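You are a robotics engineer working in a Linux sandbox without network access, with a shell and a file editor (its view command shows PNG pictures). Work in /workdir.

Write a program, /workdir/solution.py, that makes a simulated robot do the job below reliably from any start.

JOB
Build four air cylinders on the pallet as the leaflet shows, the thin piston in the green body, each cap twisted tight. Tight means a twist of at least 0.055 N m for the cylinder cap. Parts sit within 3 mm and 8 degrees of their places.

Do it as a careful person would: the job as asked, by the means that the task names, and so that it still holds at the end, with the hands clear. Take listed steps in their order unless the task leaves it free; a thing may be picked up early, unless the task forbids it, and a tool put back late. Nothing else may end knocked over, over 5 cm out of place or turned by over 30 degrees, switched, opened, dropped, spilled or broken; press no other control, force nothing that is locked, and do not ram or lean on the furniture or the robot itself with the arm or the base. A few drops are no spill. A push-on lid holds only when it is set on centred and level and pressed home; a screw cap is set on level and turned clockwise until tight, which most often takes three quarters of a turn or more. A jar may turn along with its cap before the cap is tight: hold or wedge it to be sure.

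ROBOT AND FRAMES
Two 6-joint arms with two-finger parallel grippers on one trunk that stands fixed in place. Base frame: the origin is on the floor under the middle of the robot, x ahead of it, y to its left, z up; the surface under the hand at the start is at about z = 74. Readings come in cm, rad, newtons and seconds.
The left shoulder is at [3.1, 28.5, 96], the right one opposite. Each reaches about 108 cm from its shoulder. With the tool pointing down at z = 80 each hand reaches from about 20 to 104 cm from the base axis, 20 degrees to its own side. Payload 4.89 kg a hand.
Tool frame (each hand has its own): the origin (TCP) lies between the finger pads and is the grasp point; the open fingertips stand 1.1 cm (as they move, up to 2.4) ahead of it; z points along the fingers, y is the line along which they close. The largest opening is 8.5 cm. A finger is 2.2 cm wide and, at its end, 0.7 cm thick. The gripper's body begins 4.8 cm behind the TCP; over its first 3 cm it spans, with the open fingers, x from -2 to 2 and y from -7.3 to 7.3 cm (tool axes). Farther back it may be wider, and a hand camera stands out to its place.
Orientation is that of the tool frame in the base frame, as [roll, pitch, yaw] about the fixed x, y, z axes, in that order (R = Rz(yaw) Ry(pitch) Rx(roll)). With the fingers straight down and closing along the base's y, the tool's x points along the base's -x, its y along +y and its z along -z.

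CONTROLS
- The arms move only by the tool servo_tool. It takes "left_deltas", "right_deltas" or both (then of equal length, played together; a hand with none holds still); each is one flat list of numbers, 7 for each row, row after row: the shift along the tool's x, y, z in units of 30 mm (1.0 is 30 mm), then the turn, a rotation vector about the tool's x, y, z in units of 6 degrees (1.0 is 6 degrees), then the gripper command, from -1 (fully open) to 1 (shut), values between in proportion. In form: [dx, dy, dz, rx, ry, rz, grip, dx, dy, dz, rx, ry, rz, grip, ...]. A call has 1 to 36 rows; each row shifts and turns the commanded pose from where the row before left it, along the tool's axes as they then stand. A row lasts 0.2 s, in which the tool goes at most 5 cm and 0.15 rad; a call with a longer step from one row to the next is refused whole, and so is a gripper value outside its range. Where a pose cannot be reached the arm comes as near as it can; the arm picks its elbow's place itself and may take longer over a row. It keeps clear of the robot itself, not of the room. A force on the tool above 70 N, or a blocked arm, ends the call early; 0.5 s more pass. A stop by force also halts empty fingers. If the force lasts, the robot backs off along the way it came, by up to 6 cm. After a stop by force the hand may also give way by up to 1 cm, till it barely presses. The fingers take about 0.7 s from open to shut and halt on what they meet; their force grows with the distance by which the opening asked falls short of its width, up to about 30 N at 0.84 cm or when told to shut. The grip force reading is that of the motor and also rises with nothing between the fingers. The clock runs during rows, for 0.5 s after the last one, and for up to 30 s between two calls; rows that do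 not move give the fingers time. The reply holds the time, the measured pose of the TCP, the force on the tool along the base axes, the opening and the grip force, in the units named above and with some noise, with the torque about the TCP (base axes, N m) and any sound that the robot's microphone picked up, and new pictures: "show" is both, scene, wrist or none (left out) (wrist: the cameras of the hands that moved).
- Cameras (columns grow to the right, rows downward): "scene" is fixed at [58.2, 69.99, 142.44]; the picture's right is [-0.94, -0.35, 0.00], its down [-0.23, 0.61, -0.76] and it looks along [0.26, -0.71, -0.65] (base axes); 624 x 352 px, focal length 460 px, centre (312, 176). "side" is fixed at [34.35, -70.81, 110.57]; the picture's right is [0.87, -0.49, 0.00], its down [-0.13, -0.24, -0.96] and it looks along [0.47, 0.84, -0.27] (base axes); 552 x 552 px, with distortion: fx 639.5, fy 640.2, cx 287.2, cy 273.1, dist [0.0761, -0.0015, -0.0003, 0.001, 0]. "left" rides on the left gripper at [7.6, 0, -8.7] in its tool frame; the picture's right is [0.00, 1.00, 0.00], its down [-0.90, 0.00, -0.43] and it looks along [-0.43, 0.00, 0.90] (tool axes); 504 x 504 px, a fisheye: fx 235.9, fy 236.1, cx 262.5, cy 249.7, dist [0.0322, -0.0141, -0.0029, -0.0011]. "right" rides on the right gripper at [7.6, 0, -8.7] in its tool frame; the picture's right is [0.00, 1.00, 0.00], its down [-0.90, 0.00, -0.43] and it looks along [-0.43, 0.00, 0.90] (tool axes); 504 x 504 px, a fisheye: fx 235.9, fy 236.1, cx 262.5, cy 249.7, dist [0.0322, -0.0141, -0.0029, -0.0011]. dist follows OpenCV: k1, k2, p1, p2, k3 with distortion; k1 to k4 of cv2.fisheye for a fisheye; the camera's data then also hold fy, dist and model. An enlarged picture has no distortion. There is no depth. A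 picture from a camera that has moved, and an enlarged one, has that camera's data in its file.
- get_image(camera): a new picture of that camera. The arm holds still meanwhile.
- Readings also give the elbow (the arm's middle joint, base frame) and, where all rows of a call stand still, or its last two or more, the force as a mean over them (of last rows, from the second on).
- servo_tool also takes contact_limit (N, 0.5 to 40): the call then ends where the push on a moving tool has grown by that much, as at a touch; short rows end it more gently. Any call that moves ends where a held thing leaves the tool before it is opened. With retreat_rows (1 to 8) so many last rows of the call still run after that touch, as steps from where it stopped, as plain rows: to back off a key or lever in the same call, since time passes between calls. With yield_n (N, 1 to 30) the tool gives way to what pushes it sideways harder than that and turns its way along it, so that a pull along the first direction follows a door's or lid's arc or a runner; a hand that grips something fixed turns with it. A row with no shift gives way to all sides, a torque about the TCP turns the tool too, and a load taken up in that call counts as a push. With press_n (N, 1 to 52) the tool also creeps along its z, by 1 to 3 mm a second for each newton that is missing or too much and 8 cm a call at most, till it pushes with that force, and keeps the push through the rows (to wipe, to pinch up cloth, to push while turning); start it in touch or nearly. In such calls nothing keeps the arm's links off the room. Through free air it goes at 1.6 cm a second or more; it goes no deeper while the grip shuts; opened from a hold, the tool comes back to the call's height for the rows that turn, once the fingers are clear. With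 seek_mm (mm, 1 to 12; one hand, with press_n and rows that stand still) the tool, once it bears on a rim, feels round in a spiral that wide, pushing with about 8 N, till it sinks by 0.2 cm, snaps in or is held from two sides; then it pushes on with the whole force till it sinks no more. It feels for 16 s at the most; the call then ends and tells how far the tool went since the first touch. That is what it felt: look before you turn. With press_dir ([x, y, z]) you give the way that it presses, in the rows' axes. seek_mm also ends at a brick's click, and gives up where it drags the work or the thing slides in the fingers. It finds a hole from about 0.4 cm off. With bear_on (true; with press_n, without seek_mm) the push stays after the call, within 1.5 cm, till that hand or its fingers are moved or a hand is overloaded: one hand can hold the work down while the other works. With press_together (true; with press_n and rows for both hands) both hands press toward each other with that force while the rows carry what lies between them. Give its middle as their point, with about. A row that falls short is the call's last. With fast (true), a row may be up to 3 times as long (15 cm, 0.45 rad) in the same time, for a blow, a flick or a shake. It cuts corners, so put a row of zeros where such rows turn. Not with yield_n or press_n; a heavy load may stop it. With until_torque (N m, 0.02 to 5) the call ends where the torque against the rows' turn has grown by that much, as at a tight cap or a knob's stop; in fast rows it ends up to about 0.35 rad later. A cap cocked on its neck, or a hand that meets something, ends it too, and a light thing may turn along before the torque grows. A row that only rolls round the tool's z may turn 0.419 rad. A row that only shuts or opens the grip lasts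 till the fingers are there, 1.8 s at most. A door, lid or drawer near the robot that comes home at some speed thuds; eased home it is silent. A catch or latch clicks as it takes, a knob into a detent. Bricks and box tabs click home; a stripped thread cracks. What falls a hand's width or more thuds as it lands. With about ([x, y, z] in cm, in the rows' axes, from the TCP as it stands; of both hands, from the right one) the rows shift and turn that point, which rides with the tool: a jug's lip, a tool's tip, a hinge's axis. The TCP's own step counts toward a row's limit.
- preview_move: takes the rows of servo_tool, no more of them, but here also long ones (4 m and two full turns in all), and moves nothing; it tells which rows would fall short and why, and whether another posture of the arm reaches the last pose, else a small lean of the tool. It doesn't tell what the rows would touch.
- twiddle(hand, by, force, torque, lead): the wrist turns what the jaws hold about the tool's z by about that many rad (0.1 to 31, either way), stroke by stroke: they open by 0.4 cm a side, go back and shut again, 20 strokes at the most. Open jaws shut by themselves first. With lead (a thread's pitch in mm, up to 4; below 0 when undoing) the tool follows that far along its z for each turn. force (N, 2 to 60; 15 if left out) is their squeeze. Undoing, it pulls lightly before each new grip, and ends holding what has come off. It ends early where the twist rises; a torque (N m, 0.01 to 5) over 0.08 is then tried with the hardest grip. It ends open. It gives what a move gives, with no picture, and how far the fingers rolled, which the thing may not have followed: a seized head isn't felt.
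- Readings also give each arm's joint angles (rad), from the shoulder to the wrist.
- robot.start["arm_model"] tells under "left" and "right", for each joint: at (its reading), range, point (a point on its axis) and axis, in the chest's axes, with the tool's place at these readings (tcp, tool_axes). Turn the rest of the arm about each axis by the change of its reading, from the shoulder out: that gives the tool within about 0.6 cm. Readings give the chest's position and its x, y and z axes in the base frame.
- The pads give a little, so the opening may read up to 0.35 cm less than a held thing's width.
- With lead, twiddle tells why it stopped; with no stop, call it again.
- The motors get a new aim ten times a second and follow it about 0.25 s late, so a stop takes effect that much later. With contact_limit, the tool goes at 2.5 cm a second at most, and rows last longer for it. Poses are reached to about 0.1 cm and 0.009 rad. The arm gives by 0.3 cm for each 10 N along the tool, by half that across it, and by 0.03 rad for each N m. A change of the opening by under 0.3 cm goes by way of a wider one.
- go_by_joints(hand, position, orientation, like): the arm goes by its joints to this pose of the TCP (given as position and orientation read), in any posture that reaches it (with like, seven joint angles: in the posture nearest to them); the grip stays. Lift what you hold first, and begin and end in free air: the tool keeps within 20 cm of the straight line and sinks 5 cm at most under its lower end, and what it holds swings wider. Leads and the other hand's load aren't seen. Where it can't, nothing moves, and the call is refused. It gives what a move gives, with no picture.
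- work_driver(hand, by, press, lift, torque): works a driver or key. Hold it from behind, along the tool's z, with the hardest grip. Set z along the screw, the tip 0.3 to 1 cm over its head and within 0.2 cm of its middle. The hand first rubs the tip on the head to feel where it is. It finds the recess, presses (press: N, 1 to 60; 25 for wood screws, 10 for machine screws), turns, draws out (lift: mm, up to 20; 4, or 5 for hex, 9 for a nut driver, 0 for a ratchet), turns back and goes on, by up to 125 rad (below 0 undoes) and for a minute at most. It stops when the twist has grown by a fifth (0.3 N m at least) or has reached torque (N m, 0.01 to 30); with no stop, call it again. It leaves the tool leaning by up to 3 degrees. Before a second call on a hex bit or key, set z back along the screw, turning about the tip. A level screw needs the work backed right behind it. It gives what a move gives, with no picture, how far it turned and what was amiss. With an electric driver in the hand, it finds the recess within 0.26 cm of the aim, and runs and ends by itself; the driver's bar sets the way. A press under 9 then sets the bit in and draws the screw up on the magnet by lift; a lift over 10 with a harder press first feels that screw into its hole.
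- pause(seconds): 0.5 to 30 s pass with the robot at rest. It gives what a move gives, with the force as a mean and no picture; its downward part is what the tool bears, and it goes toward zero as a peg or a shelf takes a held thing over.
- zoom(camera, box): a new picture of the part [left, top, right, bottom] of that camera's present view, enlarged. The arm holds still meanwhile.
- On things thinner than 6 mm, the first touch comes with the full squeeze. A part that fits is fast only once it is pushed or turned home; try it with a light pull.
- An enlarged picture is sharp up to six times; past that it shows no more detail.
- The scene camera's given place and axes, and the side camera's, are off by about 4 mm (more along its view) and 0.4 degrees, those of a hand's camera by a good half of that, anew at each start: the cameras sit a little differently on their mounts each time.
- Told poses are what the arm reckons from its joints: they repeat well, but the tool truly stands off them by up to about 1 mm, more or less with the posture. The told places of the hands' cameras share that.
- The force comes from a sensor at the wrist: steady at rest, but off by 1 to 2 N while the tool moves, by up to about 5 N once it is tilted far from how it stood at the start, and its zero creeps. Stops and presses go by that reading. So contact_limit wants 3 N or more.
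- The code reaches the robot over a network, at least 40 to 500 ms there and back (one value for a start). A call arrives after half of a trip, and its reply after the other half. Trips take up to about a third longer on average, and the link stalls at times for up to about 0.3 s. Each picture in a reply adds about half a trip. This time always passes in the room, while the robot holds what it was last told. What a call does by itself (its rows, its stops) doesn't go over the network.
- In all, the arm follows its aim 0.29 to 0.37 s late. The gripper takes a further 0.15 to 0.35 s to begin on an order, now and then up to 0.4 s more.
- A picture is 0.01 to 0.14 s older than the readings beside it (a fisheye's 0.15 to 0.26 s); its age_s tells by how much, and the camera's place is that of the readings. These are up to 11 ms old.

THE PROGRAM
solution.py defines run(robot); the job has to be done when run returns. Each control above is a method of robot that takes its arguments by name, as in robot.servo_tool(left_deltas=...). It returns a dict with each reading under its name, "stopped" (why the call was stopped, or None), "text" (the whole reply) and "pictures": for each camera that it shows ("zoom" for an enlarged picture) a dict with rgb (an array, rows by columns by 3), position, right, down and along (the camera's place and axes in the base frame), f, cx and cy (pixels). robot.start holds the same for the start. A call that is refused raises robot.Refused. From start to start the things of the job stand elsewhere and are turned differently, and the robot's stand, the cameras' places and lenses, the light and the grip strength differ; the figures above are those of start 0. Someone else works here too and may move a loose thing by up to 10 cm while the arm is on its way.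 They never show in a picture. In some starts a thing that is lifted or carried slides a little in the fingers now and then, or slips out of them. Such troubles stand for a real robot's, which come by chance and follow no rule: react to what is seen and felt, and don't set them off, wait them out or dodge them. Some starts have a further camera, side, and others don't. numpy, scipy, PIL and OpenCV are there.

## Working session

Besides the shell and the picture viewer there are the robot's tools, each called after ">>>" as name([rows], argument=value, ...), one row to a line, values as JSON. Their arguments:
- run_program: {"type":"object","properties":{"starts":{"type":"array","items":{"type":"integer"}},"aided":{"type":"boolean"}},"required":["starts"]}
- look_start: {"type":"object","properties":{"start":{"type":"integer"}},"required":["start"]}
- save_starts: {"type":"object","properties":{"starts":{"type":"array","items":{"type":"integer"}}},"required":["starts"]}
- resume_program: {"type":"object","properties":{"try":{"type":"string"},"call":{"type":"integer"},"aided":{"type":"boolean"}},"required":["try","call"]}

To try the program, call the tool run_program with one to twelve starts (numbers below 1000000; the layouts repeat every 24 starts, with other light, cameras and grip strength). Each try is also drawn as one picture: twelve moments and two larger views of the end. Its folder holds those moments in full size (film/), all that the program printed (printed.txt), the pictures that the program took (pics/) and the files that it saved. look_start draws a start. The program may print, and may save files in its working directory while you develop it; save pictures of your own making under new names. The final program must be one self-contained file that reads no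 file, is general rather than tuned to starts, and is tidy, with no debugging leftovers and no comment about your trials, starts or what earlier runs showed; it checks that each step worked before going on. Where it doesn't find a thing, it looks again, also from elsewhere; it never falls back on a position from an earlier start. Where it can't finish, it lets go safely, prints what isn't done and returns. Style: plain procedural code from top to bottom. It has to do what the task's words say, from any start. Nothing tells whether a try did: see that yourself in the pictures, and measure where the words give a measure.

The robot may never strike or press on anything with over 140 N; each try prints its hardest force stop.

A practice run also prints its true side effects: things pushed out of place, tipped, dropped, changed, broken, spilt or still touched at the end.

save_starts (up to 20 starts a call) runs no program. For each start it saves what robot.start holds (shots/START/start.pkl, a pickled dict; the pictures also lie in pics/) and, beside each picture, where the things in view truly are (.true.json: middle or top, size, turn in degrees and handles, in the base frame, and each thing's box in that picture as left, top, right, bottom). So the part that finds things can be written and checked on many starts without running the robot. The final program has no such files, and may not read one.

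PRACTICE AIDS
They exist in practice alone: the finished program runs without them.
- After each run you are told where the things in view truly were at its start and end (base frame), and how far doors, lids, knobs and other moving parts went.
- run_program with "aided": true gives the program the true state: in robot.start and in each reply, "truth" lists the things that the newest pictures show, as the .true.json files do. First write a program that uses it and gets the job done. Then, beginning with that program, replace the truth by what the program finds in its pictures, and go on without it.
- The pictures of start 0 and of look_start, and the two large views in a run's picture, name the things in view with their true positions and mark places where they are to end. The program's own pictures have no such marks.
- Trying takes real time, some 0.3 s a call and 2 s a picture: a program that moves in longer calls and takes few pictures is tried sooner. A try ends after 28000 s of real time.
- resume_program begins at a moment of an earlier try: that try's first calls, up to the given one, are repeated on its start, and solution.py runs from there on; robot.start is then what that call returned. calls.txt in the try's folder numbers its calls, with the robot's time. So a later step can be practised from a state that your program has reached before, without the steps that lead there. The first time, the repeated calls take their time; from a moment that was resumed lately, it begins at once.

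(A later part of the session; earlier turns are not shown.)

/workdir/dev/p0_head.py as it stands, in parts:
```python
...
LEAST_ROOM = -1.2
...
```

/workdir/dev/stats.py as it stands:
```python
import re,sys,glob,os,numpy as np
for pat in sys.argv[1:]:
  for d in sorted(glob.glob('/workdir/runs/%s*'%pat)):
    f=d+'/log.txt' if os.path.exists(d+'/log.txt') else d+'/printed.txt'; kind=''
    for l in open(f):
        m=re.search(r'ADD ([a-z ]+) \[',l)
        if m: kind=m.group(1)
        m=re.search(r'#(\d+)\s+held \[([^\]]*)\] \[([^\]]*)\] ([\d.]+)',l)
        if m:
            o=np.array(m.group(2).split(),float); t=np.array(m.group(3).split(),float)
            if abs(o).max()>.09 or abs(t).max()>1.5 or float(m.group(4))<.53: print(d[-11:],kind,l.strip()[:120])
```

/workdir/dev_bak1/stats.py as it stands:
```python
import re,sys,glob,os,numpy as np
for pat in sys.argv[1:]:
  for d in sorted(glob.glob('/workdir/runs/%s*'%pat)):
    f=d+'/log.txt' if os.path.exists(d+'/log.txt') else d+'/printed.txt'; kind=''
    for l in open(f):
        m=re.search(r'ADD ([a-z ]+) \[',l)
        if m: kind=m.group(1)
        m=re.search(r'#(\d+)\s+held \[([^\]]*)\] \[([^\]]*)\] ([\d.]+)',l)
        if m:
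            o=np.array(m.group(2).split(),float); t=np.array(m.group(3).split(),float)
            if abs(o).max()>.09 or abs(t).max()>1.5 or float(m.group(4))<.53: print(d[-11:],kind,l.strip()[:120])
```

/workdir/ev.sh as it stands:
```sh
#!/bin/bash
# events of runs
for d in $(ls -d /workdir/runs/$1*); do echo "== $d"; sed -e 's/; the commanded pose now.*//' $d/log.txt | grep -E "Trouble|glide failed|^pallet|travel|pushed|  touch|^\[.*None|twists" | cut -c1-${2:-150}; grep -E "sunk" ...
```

>>> run_program(starts=[74,76,75,79,80,81])

```text
start 74: the program ran to its end; ended at 694 s after 414 calls; force stops 0; side effects: none; picture: runs/030_start74/film.png
truly, at the start (base frame, cm): assembly pallet middle [80.6, 13.6, 76.0], turned 3.0 degrees; wide-bore cylinder body middle [69.5, 33.7, 75.2], turned 104.0 degrees; wide piston middle [83.9, 32.2, 75.0], turned 144.0 degrees; coil spring middle [64.4, 4.6, 74.7], turned -112.0 degrees; narrow-bore cylinder body middle [78.3, 32.1, 75.1], turned -61.0 degrees; thin piston middle [71.0, 22.1, 75.0], turned -83.0 degrees; coil spring middle [70.0, 12.6, 74.7], turned -34.0 degrees; wide-bore cylinder body middle [65.3, 22.0, 75.2], turned -36.0 degrees; wide piston middle [78.3, 41.2, 75.0], turned 141.0 degrees; coil spring middle [69.8, 1.5, 74.7], turned -129.0 degrees; wide-bore cylinder body middle [63.3, 35.5, 75.2], turned -82.0 degrees; wide piston middle [67.4, 8.3, 75.0], turned 108.0 degrees; coil spring middle [62.3, 14.9, 74.7], turned 66.0 degrees; cylinder cap middle [67.9, -4.4, 74.4], turned -3.0 degrees; cylinder cap middle [85.1, -7.2, 74.4], turned 101.0 degrees; cylinder cap middle [75.6, -4.1, 74.4], turned -94.0 degrees
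truly, at the end (base frame, cm): assembly pallet middle [80.7, 13.6, 76.0], turned 3.0 degrees; wide-bore cylinder body middle [77.6, 7.6, 78.7], turned 56.0 degrees; wide piston middle [84.2, 8.1, 78.8], turned 95.0 degrees; coil spring middle [84.2, 8.0, 78.9], turned -159.0 degrees; narrow-bore cylinder body middle [77.0, 19.2, 78.6], turned -110.0 degrees; thin piston middle [77.0, 19.1, 78.8], turned -122.0 degrees; coil spring middle [77.1, 19.2, 78.9], turned -82.0 degrees; wide-bore cylinder body middle [84.2, 8.0, 78.7], turned -85.0 degrees; wide piston middle [83.7, 19.6, 78.8], turned 45.0 degrees; coil spring middle [77.7, 7.6, 78.9], turned -174.0 degrees; wide-bore cylinder body middle [83.6, 19.5, 78.7], turned -130.0 degrees; wide piston middle [77.6, 7.6, 78.8], turned 60.0 degrees; coil spring middle [83.6, 19.5, 78.9], turned 14.0 degrees; cylinder cap middle [77.0, 19.2, 79.7], turned -77.0 degrees; cylinder cap middle [84.2, 8.0, 80.0], turned 27.0 degrees; cylinder cap middle [83.6, 19.5, 80.0], turned -168.0 degrees
#9 #10 #11 #12 #13 #14 #15 #16 #17 #18 #19 #20 #21 #22 #23 #24 #25 #26 #27 #28 #29 #30 #31 #32 #33 #34 #35 #36 #37 #38 #39 #40 #41 #42 #43 #44 #45 #46 #47 #48 #49 #50 #51 #52 #53 #54 #55 #56 #57 #58 #59 #60 #61 #62 #63 #64 #65 #66 #67 #68 #69 #70 #71 #72 #73 #74 #75 #76 #77 #78 #79 #80 #81 #82 #83 #84 #85 #86 #87 #88 #89 #90 #91 #92 #93 #94 #95 #96 Cylinder 1 (orange body): done.
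Cylinder 2 (silver body): done.
Cylinder 3 (green body): done.
Cylinder 4 (orange body): done.

start 76: the program ran to its end; ended at 937 s after 492 calls; force stops 0; side effects: none; picture: runs/030_start76/film.png
truly, at the start (base frame, cm): assembly pallet middle [88.4, 10.4, 76.0], turned -172.0 degrees; wide-bore cylinder body middle [74.3, 21.2, 75.2], turned 97.0 degrees; wide piston middle [76.0, 29.9, 75.0], turned 168.0 degrees; coil spring middle [85.5, -20.7, 74.7], turned 40.0 degrees; narrow-bore cylinder body middle [81.0, 32.4, 75.1], turned 88.0 degrees; thin piston middle [67.8, 3.5, 75.0], turned 21.0 degrees; coil spring middle [88.4, -4.8, 74.7], turned -102.0 degrees; wide-bore cylinder body middle [70.7, 27.9, 75.2], turned -86.0 degrees; wide piston middle [67.2, 20.8, 75.0], turned 107.0 degrees; coil spring middle [94.6, -16.5, 74.7], turned -75.0 degrees; wide-bore cylinder body middle [89.0, 29.1, 75.2], turned -9.0 degrees; wide piston middle [72.3, 5.6, 75.0], turned -89.0 degrees; coil spring middle [78.8, -13.4, 74.7], turned 68.0 degrees; cylinder cap middle [69.5, -25.1, 74.4], turned -177.0 degrees; cylinder cap middle [91.7, -26.7, 74.4], turned -57.0 degrees; cylinder cap middle [81.6, -7.9, 74.4], turned 118.0 degrees
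truly, at the end (base frame, cm): assembly pallet middle [88.5, 10.4, 76.0], turned -172.0 degrees; wide-bore cylinder body middle [85.9, 4.2, 78.7], turned 49.0 degrees; wide piston middle [90.9, 16.4, 78.8], turned 129.0 degrees; coil spring middle [85.9, 4.3, 78.9], turned -13.0 degrees; narrow-bore cylinder body middle [92.5, 5.1, 78.6], turned 61.0 degrees; thin piston middle [92.6, 5.1, 78.8], turned -32.0 degrees; coil spring middle [91.0, 16.5, 78.9], turned -124.0 degrees; wide-bore cylinder body middle [84.4, 15.6, 78.7], turned -134.0 degrees; wide piston middle [84.4, 15.6, 78.8], turned 61.0 degrees; coil spring middle [92.5, 5.1, 78.9], turned -133.0 degrees; wide-bore cylinder body middle [90.9, 16.5, 78.7], turned -57.0 degrees; wide piston middle [85.9, 4.2, 78.8], turned -135.0 degrees; coil spring middle [84.5, 15.6, 78.9], turned 21.0 degrees; cylinder cap middle [92.5, 5.1, 79.7], turned 89.0 degrees; cylinder cap middle [85.9, 4.2, 80.0], turned -41.0 degrees; cylinder cap middle [84.4, 15.6, 80.0], turned 45.0 degrees
#9 #10 #11 #12 #13 #14 #15 #16 #17 #18 #19 #20 Trouble: the left hand did not arrive (stopped in row 13 (left hand): the held thing left the tool; the commanded pose is now the measured one).
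#30 #31 #32 #33 #34 #35 #36 #37 #38 #39 #40 #41 #42 #43 #44 #45 #46 #47 #48 #49 #50 #51 #52 #53 #54 #55 #56 #57 #58 #59 #60 #61 #62 #63 #64 #65 #66 #67 #68 #69 #70 #71 #72 #73 #74 #75 Trouble: the pocket is not where it was.
#85 #86 #87 #88 #89 #90 #91 #92 #93 #94 #95 #96 #97 #98 #99 #100 #101 #102 #103 #104 #105 #106 #107 #108 #109 #110 #111 #112 #113 #114 #115 #116 #117 #118 #119 #120 #121 #122 #123 #124 Cylinder 1 (orange body): done.
Cylinder 2 (silver body): done.
Cylinder 3 (green body): done.
Cylinder 4 (orange body): done.

start 75: the program ran to its end; ended at 777 s after 415 calls; force stops 0; side effects: none; picture: runs/030_start75/film.png
truly, at the start (base frame, cm): assembly pallet middle [84.3, 6.5, 76.0], turned -1.0 degrees; wide-bore cylinder body middle [71.6, 31.1, 75.2], turned 124.0 degrees; wide piston middle [65.0, -3.7, 75.0], turned -58.0 degrees; coil spring middle [64.8, 15.2, 74.7], turned 28.0 degrees; narrow-bore cylinder body middle [67.2, 4.5, 75.1], turned -99.0 degrees; thin piston middle [73.7, 37.9, 75.0], turned -68.0 degrees; coil spring middle [72.2, 13.4, 74.7], turned 131.0 degrees; wide-bore cylinder body middle [78.4, 22.4, 75.2], turned 85.0 degrees; wide piston middle [73.6, 5.7, 75.0], turned -121.0 degrees; coil spring middle [71.0, 25.7, 74.7], turned 83.0 degrees; wide-bore cylinder body middle [95.6, 31.3, 75.2], turned 115.0 degrees; wide piston middle [67.9, 10.9, 75.0], turned -97.0 degrees; coil spring middle [70.6, -2.5, 74.7], turned 38.0 degrees; cylinder cap middle [88.9, -20.5, 74.4], turned 2.0 degrees; cylinder cap middle [86.7, -14.1, 74.4], turned 18.0 degrees; cylinder cap middle [76.7, -19.3, 74.4], turned -4.0 degrees
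truly, at the end (base frame, cm): assembly pallet middle [84.4, 6.5, 76.0], turned -1.0 degrees; wide-bore cylinder body middle [81.0, 0.7, 78.7], turned 81.0 degrees; wide piston middle [87.6, 0.5, 78.8], turned -125.0 degrees; coil spring middle [87.8, 12.2, 78.9], turned -18.0 degrees; narrow-bore cylinder body middle [81.2, 12.3, 78.6], turned -147.0 degrees; thin piston middle [81.1, 12.3, 78.8], turned 176.0 degrees; coil spring middle [81.0, 0.7, 78.9], turned 79.0 degrees; wide-bore cylinder body middle [87.6, 0.6, 78.7], turned 36.0 degrees; wide piston middle [81.0, 0.8, 78.8], turned -161.0 degrees; coil spring middle [81.1, 12.3, 78.9], turned 32.0 degrees; wide-bore cylinder body middle [87.8, 12.2, 78.7], turned 126.0 degrees; wide piston middle [87.8, 12.2, 78.8], turned -156.0 degrees; coil spring middle [87.6, 0.6, 78.9], turned -14.0 degrees; cylinder cap middle [87.6, 0.6, 80.0], turned -12.0 degrees; cylinder cap middle [87.8, 12.2, 80.0], turned -37.0 degrees; cylinder cap middle [81.0, 0.7, 80.0], turned 7.0 degrees
#9 #10 #11 #12 #13 #14 #15 #16 #17 #18 #19 #20 #21 #22 #23 #24 #25 #26 #27 #28 #29 #30 #31 #32 #33 #34 #35 #36 #37 #38 #39 #40 #41 #42 #43 #44 #45 #46 #47 #48 #49 #50 #51 #52 #53 #54 #55 #56 #57 #58 #59 #60 #61 #62 #63 #64 #65 #66 #67 #68 #69 #70 #71 #72 #73 #74 #75 #76 #77 #78 #79 #80 #81 #82 #83 #84 #85 #86 #87 #88 #89 #90 #91 #92 #93 #94 #95 #96 Cylinder 1 (orange body): done.
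Cylinder 2 (silver body): done.
Cylinder 3 (green body): done.
Cylinder 4 (orange body): done.

start 79: the program ran to its end; ended at 1077 s after 542 calls; force stops 0; side effects: none; picture: runs/030_start79/film.png
truly, at the start (base frame, cm): assembly pallet middle [88.5, 8.0, 76.0], turned 0.0 degrees; wide-bore cylinder body middle [80.5, 34.7, 75.2], turned 126.0 degrees; wide piston middle [70.5, 2.2, 75.0], turned -132.0 degrees; coil spring middle [75.0, 3.5, 74.7], turned -7.0 degrees; narrow-bore cylinder body middle [92.0, 32.7, 75.1], turned -21.0 degrees; thin piston middle [82.0, -3.8, 75.0], turned -152.0 degrees; coil spring middle [74.4, 8.9, 74.7], turned -83.0 degrees; wide-bore cylinder body middle [81.1, 23.1, 75.2], turned -107.0 degrees; wide piston middle [91.4, 24.0, 75.0], turned -17.0 degrees; coil spring middle [92.6, -15.9, 74.7], turned 159.0 degrees; wide-bore cylinder body middle [72.3, 31.6, 75.2], turned -149.0 degrees; wide piston middle [79.7, 10.9, 75.0], turned -18.0 degrees; coil spring middle [78.9, 5.7, 74.7], turned 76.0 degrees; cylinder cap middle [86.9, -13.7, 74.4], turned -131.0 degrees; cylinder cap middle [72.6, -6.6, 74.4], turned 10.0 degrees; cylinder cap middle [92.0, -4.8, 74.4], turned -106.0 degrees
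truly, at the end (base frame, cm): assembly pallet middle [88.5, 7.8, 76.0], turned -1.0 degrees; wide-bore cylinder body middle [91.9, 13.5, 78.7], turned 77.0 degrees; wide piston middle [91.7, 2.0, 78.8], turned 162.0 degrees; coil spring middle [85.2, 2.1, 78.9], turned -59.0 degrees; narrow-bore cylinder body middle [85.3, 13.7, 78.6], turned -125.0 degrees; thin piston middle [85.4, 13.7, 78.8], turned 40.0 degrees; coil spring middle [85.3, 13.6, 78.9], turned 176.0 degrees; wide-bore cylinder body middle [91.6, 2.0, 78.7], turned -135.0 degrees; wide piston middle [91.8, 13.5, 78.8], turned -66.0 degrees; coil spring middle [91.7, 2.0, 78.9], turned 118.0 degrees; wide-bore cylinder body middle [85.0, 2.1, 78.7], turned 168.0 degrees; wide piston middle [85.1, 2.1, 78.8], turned -68.0 degrees; coil spring middle [91.8, 13.4, 78.9], turned 28.0 degrees; cylinder cap middle [85.0, 2.1, 80.0], turned 160.0 degrees; cylinder cap middle [91.9, 13.5, 80.0], turned -63.0 degrees; cylinder cap middle [85.3, 13.7, 79.7], turned 94.0 degrees
#9 #10 #11 #12 #13 #14 #15 #16 #17 #18 #19 #20 Trouble: the left hand did not arrive (stopped in row 11 (left hand): the held thing left the tool; the commanded pose is now the measured one).
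#30 #31 #32 #33 #34 #35 #36 #37 #38 Trouble: the left hand did not arrive (stopped in row 8 (left hand): the held thing left the tool; the commanded pose is now the measured one).
#48 #49 #50 Trouble: the silver body is not where it was.
#60 #61 #62 #63 #64 #65 #66 #67 #68 #69 #70 #71 #72 #73 #74 #75 #76 #77 #78 #79 #80 #81 #82 #83 #84 #85 #86 #87 #88 #89 #90 #91 #92 #93 #94 #95 #96 #97 #98 #99 #100 #101 #102 #103 #104 #105 #106 #107 #108 #109 #110 #111 #112 Trouble: the cap did not come tight.
#122 #123 #124 #125 #126 #127 #128 #129 #130 #131 #132 #133 #134 #135 #136 #137 #138 #139 #140 #141 #142 #143 #144 Cylinder 1 (orange body): done.
Cylinder 2 (silver body): done.
Cylinder 3 (green body): done.
Cylinder 4 (orange body): done.

start 80: the program ran to its end; ended at 730 s after 415 calls; force stops 0; side effects: none; picture: runs/030_start80/film.png
truly, at the start (base frame, cm): assembly pallet middle [83.5, -2.0, 76.0], turned 0.0 degrees; wide-bore cylinder body middle [80.6, 20.7, 75.2], turned 15.0 degrees; wide piston middle [77.2, 14.2, 75.0], turned 100.0 degrees; coil spring middle [75.0, 10.3, 74.7], turned -23.0 degrees; narrow-bore cylinder body middle [73.3, 25.8, 75.1], turned 116.0 degrees; thin piston middle [64.8, 14.6, 75.0], turned 143.0 degrees; coil spring middle [68.2, 6.7, 74.7], turned 73.0 degrees; wide-bore cylinder body middle [94.0, 23.4, 75.2], turned 49.0 degrees; wide piston middle [73.8, 1.7, 75.0], turned 132.0 degrees; coil spring middle [68.8, -31.0, 74.7], turned -170.0 degrees; wide-bore cylinder body middle [89.9, 15.4, 75.2], turned 19.0 degrees; wide piston middle [64.7, 0.8, 75.0], turned -102.0 degrees; coil spring middle [74.7, -24.4, 74.7], turned -71.0 degrees; cylinder cap middle [69.3, -8.3, 74.4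], turned 143.0 degrees; cylinder cap middle [71.8, -16.4, 74.4], turned 29.0 degrees; cylinder cap middle [80.7, -22.9, 74.4], turned 72.0 degrees
truly, at the end (base frame, cm): assembly pallet middle [83.7, -1.9, 76.0], turned -3.0 degrees; wide-bore cylinder body middle [87.2, 3.6, 78.7], turned -35.0 degrees; wide piston middle [87.1, 3.6, 78.8], turned 51.0 degrees; coil spring middle [80.9, 3.9, 78.9], turned -64.0 degrees; narrow-bore cylinder body middle [80.8, 4.0, 78.6], turned 32.0 degrees; thin piston middle [80.8, 3.9, 78.8], turned 94.0 degrees; coil spring middle [87.1, 3.5, 78.9], turned 26.0 degrees; wide-bore cylinder body middle [86.6, -7.9, 78.7], turned 3.0 degrees; wide piston middle [80.0, -7.5, 78.8], turned 96.0 degrees; coil spring middle [86.6, -7.7, 78.9], turned 140.0 degrees; wide-bore cylinder body middle [80.0, -7.5, 78.7], turned -28.0 degrees; wide piston middle [86.6, -7.8, 78.8], turned -160.0 degrees; coil spring middle [80.2, -7.6, 78.9], turned -121.0 degrees; cylinder cap middle [80.8, 4.0, 79.7], turned 70.0 degrees; cylinder cap middle [80.0, -7.5, 80.0], turned -42.0 degrees; cylinder cap middle [86.6, -7.9, 80.0], turned -3.0 degrees
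#9 #10 #11 #12 #13 #14 #15 #16 #17 #18 #19 #20 #21 #22 #23 #24 #25 #26 #27 #28 #29 #30 #31 #32 #33 #34 #35 #36 #37 #38 #39 #40 #41 #42 #43 #44 #45 #46 #47 #48 #49 #50 #51 #52 #53 #54 #55 #56 #57 #58 #59 #60 #61 #62 #63 #64 #65 #66 #67 #68 #69 #70 #71 #72 #73 #74 #75 #76 #77 #78 #79 #80 #81 #82 #83 #84 #85 #86 #87 #88 #89 #90 #91 #92 #93 #94 #95 #96 Cylinder 1 (orange body): done.
Cylinder 2 (silver body): done.
Cylinder 3 (green body): done.
Cylinder 4 (orange body): done.

start 81: the program ran to its end; ended at 792 s after 412 calls; force stops 0; side effects: none; picture: runs/030_start81/film.png
truly, at the start (base frame, cm): assembly pallet middle [86.1, 15.1, 76.0], turned 1.0 degrees; wide-bore cylinder body middle [74.6, 25.7, 75.2], turned -33.0 degrees; wide piston middle [87.6, 28.4, 75.0], turned -69.0 degrees; coil spring middle [64.8, 1.9, 74.7], turned 123.0 degrees; narrow-bore cylinder body middle [91.4, 38.3, 75.1], turned 118.0 degrees; thin piston middle [69.3, 2.8, 75.0], turned -95.0 degrees; coil spring middle [88.9, -2.6, 74.7], turned 157.0 degrees; wide-bore cylinder body middle [78.9, 39.9, 75.2], turned 59.0 degrees; wide piston middle [85.5, 34.5, 75.0], turned 137.0 degrees; coil spring middle [73.0, 17.3, 74.7], turned 28.0 degrees; wide-bore cylinder body middle [66.2, 23.5, 75.2], turned 180.0 degrees; wide piston middle [66.1, -9.6, 75.0], turned 14.0 degrees; coil spring middle [72.4, -16.2, 74.7], turned -7.0 degrees; cylinder cap middle [72.2, -2.3, 74.4], turned 22.0 degrees; cylinder cap middle [72.8, 10.4, 74.4], turned -93.0 degrees; cylinder cap middle [66.0, 10.5, 74.4], turned 47.0 degrees
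truly, at the end (base frame, cm): assembly pallet middle [86.2, 15.1, 76.0], turned 1.0 degrees; wide-bore cylinder body middle [89.4, 20.9, 78.7], turned -82.0 degrees; wide piston middle [89.5, 9.4, 78.8], turned -83.0 degrees; coil spring middle [82.7, 20.8, 78.9], turned 76.0 degrees; narrow-bore cylinder body middle [82.8, 20.8, 78.6], turned 71.0 degrees; thin piston middle [82.7, 20.8, 78.8], turned -151.0 degrees; coil spring middle [89.5, 9.4, 78.9], turned 119.0 degrees; wide-bore cylinder body middle [89.5, 9.4, 78.7], turned 11.0 degrees; wide piston middle [89.4, 20.9, 78.8], turned 93.0 degrees; coil spring middle [89.3, 20.9, 78.9], turned -17.0 degrees; wide-bore cylinder body middle [82.9, 9.3, 78.7], turned 131.0 degrees; wide piston middle [82.9, 9.2, 78.8], turned -42.0 degrees; coil spring middle [82.9, 9.3, 78.9], turned 19.0 degrees; cylinder cap middle [89.5, 9.4, 80.0], turned -53.0 degrees; cylinder cap middle [82.8, 20.8, 79.7], turned -166.0 degrees; cylinder cap middle [89.4, 20.9, 80.0], turned -28.0 degrees
#9 #10 #11 #12 #13 #14 #15 #16 #17 #18 #19 #20 #21 #22 #23 #24 #25 #26 #27 #28 #29 #30 #31 #32 #33 #34 #35 #36 #37 #38 #39 #40 #41 #42 #43 #44 #45 #46 #47 #48 #49 #50 #51 #52 #53 #54 #55 #56 #57 #58 #59 #60 #61 #62 #63 #64 #65 #66 #67 #68 #69 #70 #71 #72 #73 #74 #75 #76 #77 #78 #79 #80 #81 #82 #83 #84 #85 #86 #87 #88 #89 #90 #91 #92 #93 #94 #95 #96 Cylinder 1 (orange body): done.
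Cylinder 2 (silver body): done.
Cylinder 3 (green body): done.
Cylinder 4 (orange body): done.
```

```bash
cd /workdir
./ev.sh 030 | cut -c1-200; python dev/stats.py 030; for d in runs/030_*; do echo $d; grep "^ADD\|EXAMINE\|set down\|RIGHT\|sought" $d/log.txt | grep -v "room 1.5" | cut -c1-220; done
```

```text
== /workdir/runs/030_start74
pallet [80.536 13.641 78.04 ] 0.95
  twists [0.003 0.013 0.023 0.183 0.103 0.174 0.104 0.093]
  twists [-0.007 -0.008 -0.009  0.155  0.094  0.053  0.083  0.083]
  travel left [84.8 -7.1 80.2] 2 [1.6 3.  1.6]
  travel left [84.1  8.  86.2] 2 [1.5 1.4 1.5]
  twists [-0.013  0.006  0.025  0.127  0.147  0.108  0.117  0.087]
  twists [-0.007  0.002 -0.01   0.094  0.064  0.133  0.094  0.104]
-0.628 -0.64 -0.635 -0.645 -1.507 -1.616 -1.547 -1.568 -0.997 -0.948 -0.96 -0.95 -0.298 -0.327 -0.286 -0.273 
== /workdir/runs/030_start75
pallet [84.348  6.522 78.04 ] 0.96
  travel left [95.6 31.3 81.1] 1 [1.4 2.  1.4]
  travel left [87.7 12.3 85.1] 1 [2.8 1.4 2.8]
  twists [ 0.009 -0.001  0.007  0.1    0.16   0.122  0.11   0.13 ]
  travel left [ 86.4 -13.9  80.2] 1 [1.2 3.  1.5]
  twists [-0.017 -0.017 -0.008  0.133  0.152  0.103  0.114  0.103]
  twists [ 0.006  0.005 -0.005  0.117  0.129  0.087  0.107  0.127]
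  twists [ 0.007 -0.003  0.022  0.183  0.183  0.157  0.171  0.14 ]
-0.648 -0.624 -0.617 -0.632 -1.462 -1.478 -1.515 -1.457 -0.989 -0.993 -0.921 -0.841 -0.349 -0.296 -0.279 -0.292 
== /workdir/runs/030_start76
pallet [88.295 10.414 78.04 ] 0.86
glide failed left stopped in row 13 (left hand): the held thing left the tool; the commanded pose is now the measured one [92.171  5.167 84.951] [89.3
Trouble: the left hand did not arrive (stopped in row 13 (left hand): the held thing left the tool; the commanded pose is now the measured one).
pallet [88.25  10.428 78.04 ] 0.85
  travel left [88.1 -4.7 80.9] 1 [1.5 2.5 1.5]
  travel left [90.6 16.6 86.8] 1 [1.9 1.5 3. ]
Trouble: the pocket is not where it was.
pallet [88.115 10.357 78.04 ] 0.69
  twists [ 0.002  0.001 -0.002  0.082  0.093  0.103  0.123  0.153]
  twists [ 0.006 -0.007 -0.005  0.157  0.157  0.117  0.117  0.057]
  twists [ 0.    -0.012 -0.023  0.206  0.167  0.127  0.128  0.139]
  twists [ 0.007 -0.005 -0.027  0.125  0.117  0.147  0.129  0.14 ]
-0.634 -0.624 -0.655 -0.609 -1.475 -1.575 -1.35 -1.502 -0.817 -0.862 -0.774 -1.049 -0.307 -0.283 -0.335 -0.363 
== /workdir/runs/030_start79
pallet [88.444  7.933 78.04 ] 0.93
glide failed left stopped in row 11 (left hand): the held thing left the tool; the commanded pose is now the measured one [85.045  2.156 85.15 ] [78.8
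Trouble: the left hand did not arrive (stopped in row 11 (left hand): the held thing left the tool; the commanded pose is now the measured one).
pallet [88.359  7.93  78.04 ] 0.83
glide failed left stopped in row 8 (left hand): the held thing left the tool; the commanded pose is now the measured one [91.534  2.196 85.149] [84.79
Trouble: the left hand did not arrive (stopped in row 8 (left hand): the held thing left the tool; the commanded pose is now the measured one).
pallet [88.329  7.918 78.04 ] 0.88
Trouble: the silver body is not where it was.
pallet [88.36   7.871 78.04 ] 0.87
  travel left [82.2 -3.8 81.4] 1 [1.8 1.6 2.1]
  twists [-0.048 -0.037 -0.016  0.002  0.121  0.121  0.045  0.073]
Trouble: the cap did not come tight.
pallet [88.256  7.792 78.04 ] 0.89
  twists [ 0.005 -0.015 -0.015  0.206  0.107  0.036  0.137  0.116]
  twists [-0.005 -0.03   0.008  0.145  0.121  0.097  0.105  0.115]
  twists [0.008 0.028 0.035 0.145 0.109 0.085 0.089 0.102]
  twists [0.029 0.035 0.046 0.144 0.2   0.181 0.131 0.157]
-0.646 -0.62 -0.646 -0.614 -1.464 -1.491 -1.467 -1.29 -0.967 -0.967 -0.939 -0.611 -0.01 -0.3 -0.252 -0.262 
== /workdir/runs/030_start80
pallet [83.462 -1.993 78.04 ] 0.97
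  twists [-0.019 -0.009 -0.005  0.124  0.105  0.142  0.063  0.081]
  twists [-0.017 -0.018 -0.03   0.153  0.114  0.11   0.093  0.096]
  twists [0.008 0.008 0.007 0.101 0.101 0.091 0.101 0.1  ]
  twists [ 0.007  0.004 -0.004  0.096  0.075  0.085  0.075  0.085]
-0.594 -0.616 -0.629 -0.623 -1.498 -1.439 -1.663 -1.575 -0.943 -0.868 -0.95 -0.917 -0.03 -0.076 -0.061 -0.291 
== /workdir/runs/030_start81
pallet [85.999 15.063 78.04 ] 0.95
  travel left [88.8 -2.5 80.9] 1 [1.6 2.8 1.6]
  travel left [89.3  9.5 86.8] 1 [2.2 1.7 3. ]
  twists [-0.016 -0.037 -0.026  0.107  0.087  0.115  0.094  0.065]
  twists [0.009 0.007 0.009 0.138 0.12  0.128 0.109 0.15 ]
  twists [-0.007 -0.014 -0.005  0.145  0.118  0.1    0.077  0.094]
  twists [-0.014 -0.024 -0.016  0.103  0.096  0.124  0.106  0.096]
-0.654 -0.64 -0.623 -0.654 -1.531 -1.636 -1.536 -1.603 -0.971 -1.029 -0.844 -0.861 -0.327 -0.333 -0.326 -0.332 
030_start74 cap #71   held [-0.155 -0.025  0.   ] [-0.1 -0.4] 0.71 gap 4.0  mouth [-0.017  0.021 -0.   ] 0.95
runs/030_start74
runs/030_start75
runs/030_start76
  end contrast 0.47#30 #31 EXAMINE green body [85.1 23.8 74. ] [85.03 23.69 75.25] [-0.02  0.    1.  ] 0.81 0
  set down [72.25   0.309 74.008] 1.48
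#85 #86 EXAMINE spring [72.5  0.5 74. ] [72.48  0.27 74.62] [0.02 0.   1.  ] 0.62 0
runs/030_start79
  end contrast 0.51#30 #31 EXAMINE orange body [74.1 27.6 74. ] [74.05 27.6  75.27] [-0. -0.  1.] 0.95 0
  end contrast 0.40#48 #49 EXAMINE silver body [81.2 22.9 74. ] [80.94 22.92 75.33] [-0.01 -0.    1.  ] 0.99 0
  end contrast 0.37#60 #61 EXAMINE silver body [86.2 22.4 74. ] [86.04 22.49 75.26] [ 0. -0.  1.] 0.99 0
ADD wide piston [79.8 11. ] -> [85.2  2. ] room 1.2 left tilt 2.5 yaws 0 0 via None t 476.2
  sought [ 0.098 -0.01  -0.388] [-0.3  5.2  5.9] None right joints allow a turn about the tool's z of: [3.316, -2.618] | the right tool went since the first touch: [0.06, -0.05, -0.08]
runs/030_start80
  sought [ 0.146  0.169 -0.38 ] [-5.5  0.   7.8] None right joints allow a turn about the tool's z of: [2.793, -3.142] | the right tool went since the first touch: [0.16, 0.18, -0.04]
  sought [ 0.236 -0.148 -0.364] [-3.   4.5  6.9] None right joints allow a turn about the tool's z of: [2.793, -3.142] | the right tool went since the first touch: [0.17, -0.19, -0.03]
  sought [ 0.116  0.144 -0.341] [-5.6 -0.8  7.1] None right joints allow a turn about the tool's z of: [2.967, -3.142] | the right tool went since the first touch: [0.12, 0.16, -0.02]
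runs/030_start81
ADD spring [ 72.5 -16.3] -> [82.9  9.3] room 1.3 right tilt 7.5 yaws -70 10 via None t 446.0
```

```bash
cd /workdir; grep -n -B12 -A3 "pocket is not" runs/030_start76/log.txt | cut -c1-200; grep -n -B16 "did not come tight" runs/030_start79/log.txt | cut -c1-200; grep -n -B6 "silver body is not" runs/030_start79/log.txt | cut -c1-200
```

```text
111-#69   held [-0.073 -0.003 -0.015] [ 0.4 -0. ] 0.64 gap 1.48  mouth [0.013 0.015 0.011] 0.89
112-#70   held [-0.006 -0.001  0.005] [0.8 0.2] 0.77 gap 1.48  mouth [ 0.03  -0.01   0.003] 0.71
113-  miss [-0.004 -0.036  0.008]  miss [ 0.006 -0.016 -0.032]
114-  sunk [ 0.066  0.014 -0.862] [ 0.  -0.5  1.4]
115-#71   seated [-0.041  0.016  0.02 ] [ 0.1 -0.1] 0.81
116-  top 0.63
117-ADD spring [ 94.6 -16.5] -> [92.4  5.2] room 1.5 right tilt 22.5 yaws 0 10 via None t 473.4
118-#72   see spring [ 94.497 -16.489  73.947] 0.82
119-#73   see spring [ 94.461 -16.505  73.919] 0.80
120-  gap 1.48 1.47 22.6
121-#74   held [-0.046  0.021 -0.031] [ 0.  -0.3] 0.71 gap 1.48  mouth [-0.092  0.016 -0.019] 0.79
122-#75   held [-0.023  0.002 -0.004] [-0.  -0.9] 0.70 gap 1.48  mouth [-0.08  -0.027 -0.006] 0.47
123:Trouble: the pocket is not where it was.
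124-#76 t 500.2 [91.86  5.11 83.9 ]
125-  set down [72.25   0.309 74.008] 1.48
126-overview (38, 14, -10, -32) 0
167-  sought [ 0.098 -0.01  -0.388] [-0.3  5.2  5.9] None right joints allow a turn about the tool's z of: [3.316, -2.618] | the right tool went since the first touch: [0.06, -0.05, -0.08]
168-  bear 6 0 [85.06 13.36 81.91] [-1.6    5.4    6.3    0.005]
169-  bear 6 25 [84.93 13.42 81.91] [1.6   6.    7.5   0.025]
170-#111   seated [ 0.006 -0.141  0.127] [-0.2 -0.2] 0.81
171-hover [85.3 13.6 80.1] 1.5 30 left 0
172-#112   seated [-0.102  0.024  0.064] [0.2 0.1] 0.81
173-  zero [0.267 0.533 0.267 0.03 ] touch [0.   0.01 0.11]
174-  bear 18 0 [85.18 13.63 82.54] [-3.4    1.4   17.7   -0.018]
175-  bear 33 0 [85.19 13.64 82.52] [-3.7    1.    31.7   -0.007]
176-  bear 46 0 [85.22 13.61 82.49] [-7.     1.5   46.     0.013]
177-  bear 46 25 [85.2  13.61 82.47] [-3.4    1.4   45.4    0.032]
178-  bear 46 8.75 [85.17 13.61 82.47] [-2.3    1.7   46.8    0.151]
179-  bear 46 8.75 [85.18 13.72 82.43] [-0.3    1.1   46.     0.151]
180-  bear 46 8.75 [85.21 13.72 82.44] [-2.1    2.9   46.6    0.075]
181-  bear 46 8.75 [85.23 13.73 82.43] [-1.     1.4   46.4    0.103]
182-  twists [-0.048 -0.037 -0.016  0.002  0.121  0.121  0.045  0.073]
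183:Trouble: the cap did not come tight.
55-parts cap(73,-7) cap(92,-5) cap(87,-14) cap(78,-19) wide(80,11) wide(70,2) wide(91,24) thin(82,-4) spri(79,6) spri(75,9) spri(75,3) spri(93,-16)
56-hover [81.2 15.9 80. ] 1.5 -30 left 0
57-hover [81.2 29.9 80. ] 1.5 0 left 0
58-  end contrast 0.40#48 #49 EXAMINE silver body [81.2 22.9 74. ] [80.94 22.92 75.33] [-0.01 -0.    1.  ] 0.99 0
59-ADD silver body [80.9 22.9] -> [91.7  2.2] room 1.5 left tilt 12.5 yaws 0 0 via None t 311.4
60-#50   see silver body [81.492 22.516 74.082] 0.07
61:Trouble: the silver body is not where it was.
```

```bash
cd /workdir; ls; ls dev; wc -l dev/p*.py solution.py; cat dev/mk2.sh
```

```text
dev
dev_bak1
ev.sh
m.png
m2.png
mont.py
pics
pr.sh
runs
shots
solution.py
start0
truth.py
X.npy
c1.py
c2.py
cache_10.pkl
cache_11.pkl
cache_2.pkl
cache_24.pkl
cache_25.pkl
cache_27.pkl
cache_28.pkl
cache_29.pkl
cache_31.pkl
cache_32.pkl
cache_33.pkl
cache_6.pkl
dbg.py
e1.py
e10.py
e11.py
e12.py
e13.py
e14.py
e15.py
e16.py
e17.py
e18.py
e19.py
e2.py
e3.py
e4.py
e5.py
e6.py
e7.py
e8.py
e9.py
ed.py
f1.py
f2.py
fingcal.pkl
lib0.py
mk.sh
mk2.sh
o1.py
off.py
p0_head.py
p1_vision.py
p2_models.py
p3_motion.py
p4_survey.py
p5_plan.py
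p6_steps.py
p7_run.py
rollcal.pkl
rollcal_t.pkl
stats.py
t1.py
t10.py
t11.py
t12.py
t13.py
t14.py
t15.py
t16.py
t17.py
t18.py
t19.py
t2.py
t20.py
t21.py
t22.py
t23.py
t24.py
t25.py
t3.py
t4.py
t5.py
t6.py
t7.py
t8.py
t9.py
vis0.py
x.py
    74 dev/p0_head.py
   172 dev/p1_vision.py
   170 dev/p2_models.py
   149 dev/p3_motion.py
   151 dev/p4_survey.py
   200 dev/p5_plan.py
   376 dev/p6_steps.py
    37 dev/p7_run.py
  1371 solution.py
  2700 total
#!/bin/bash
cat /workdir/dev/p[0-9]_*.py /workdir/dev/dbg.py "$@" > /workdir/solution.py
```

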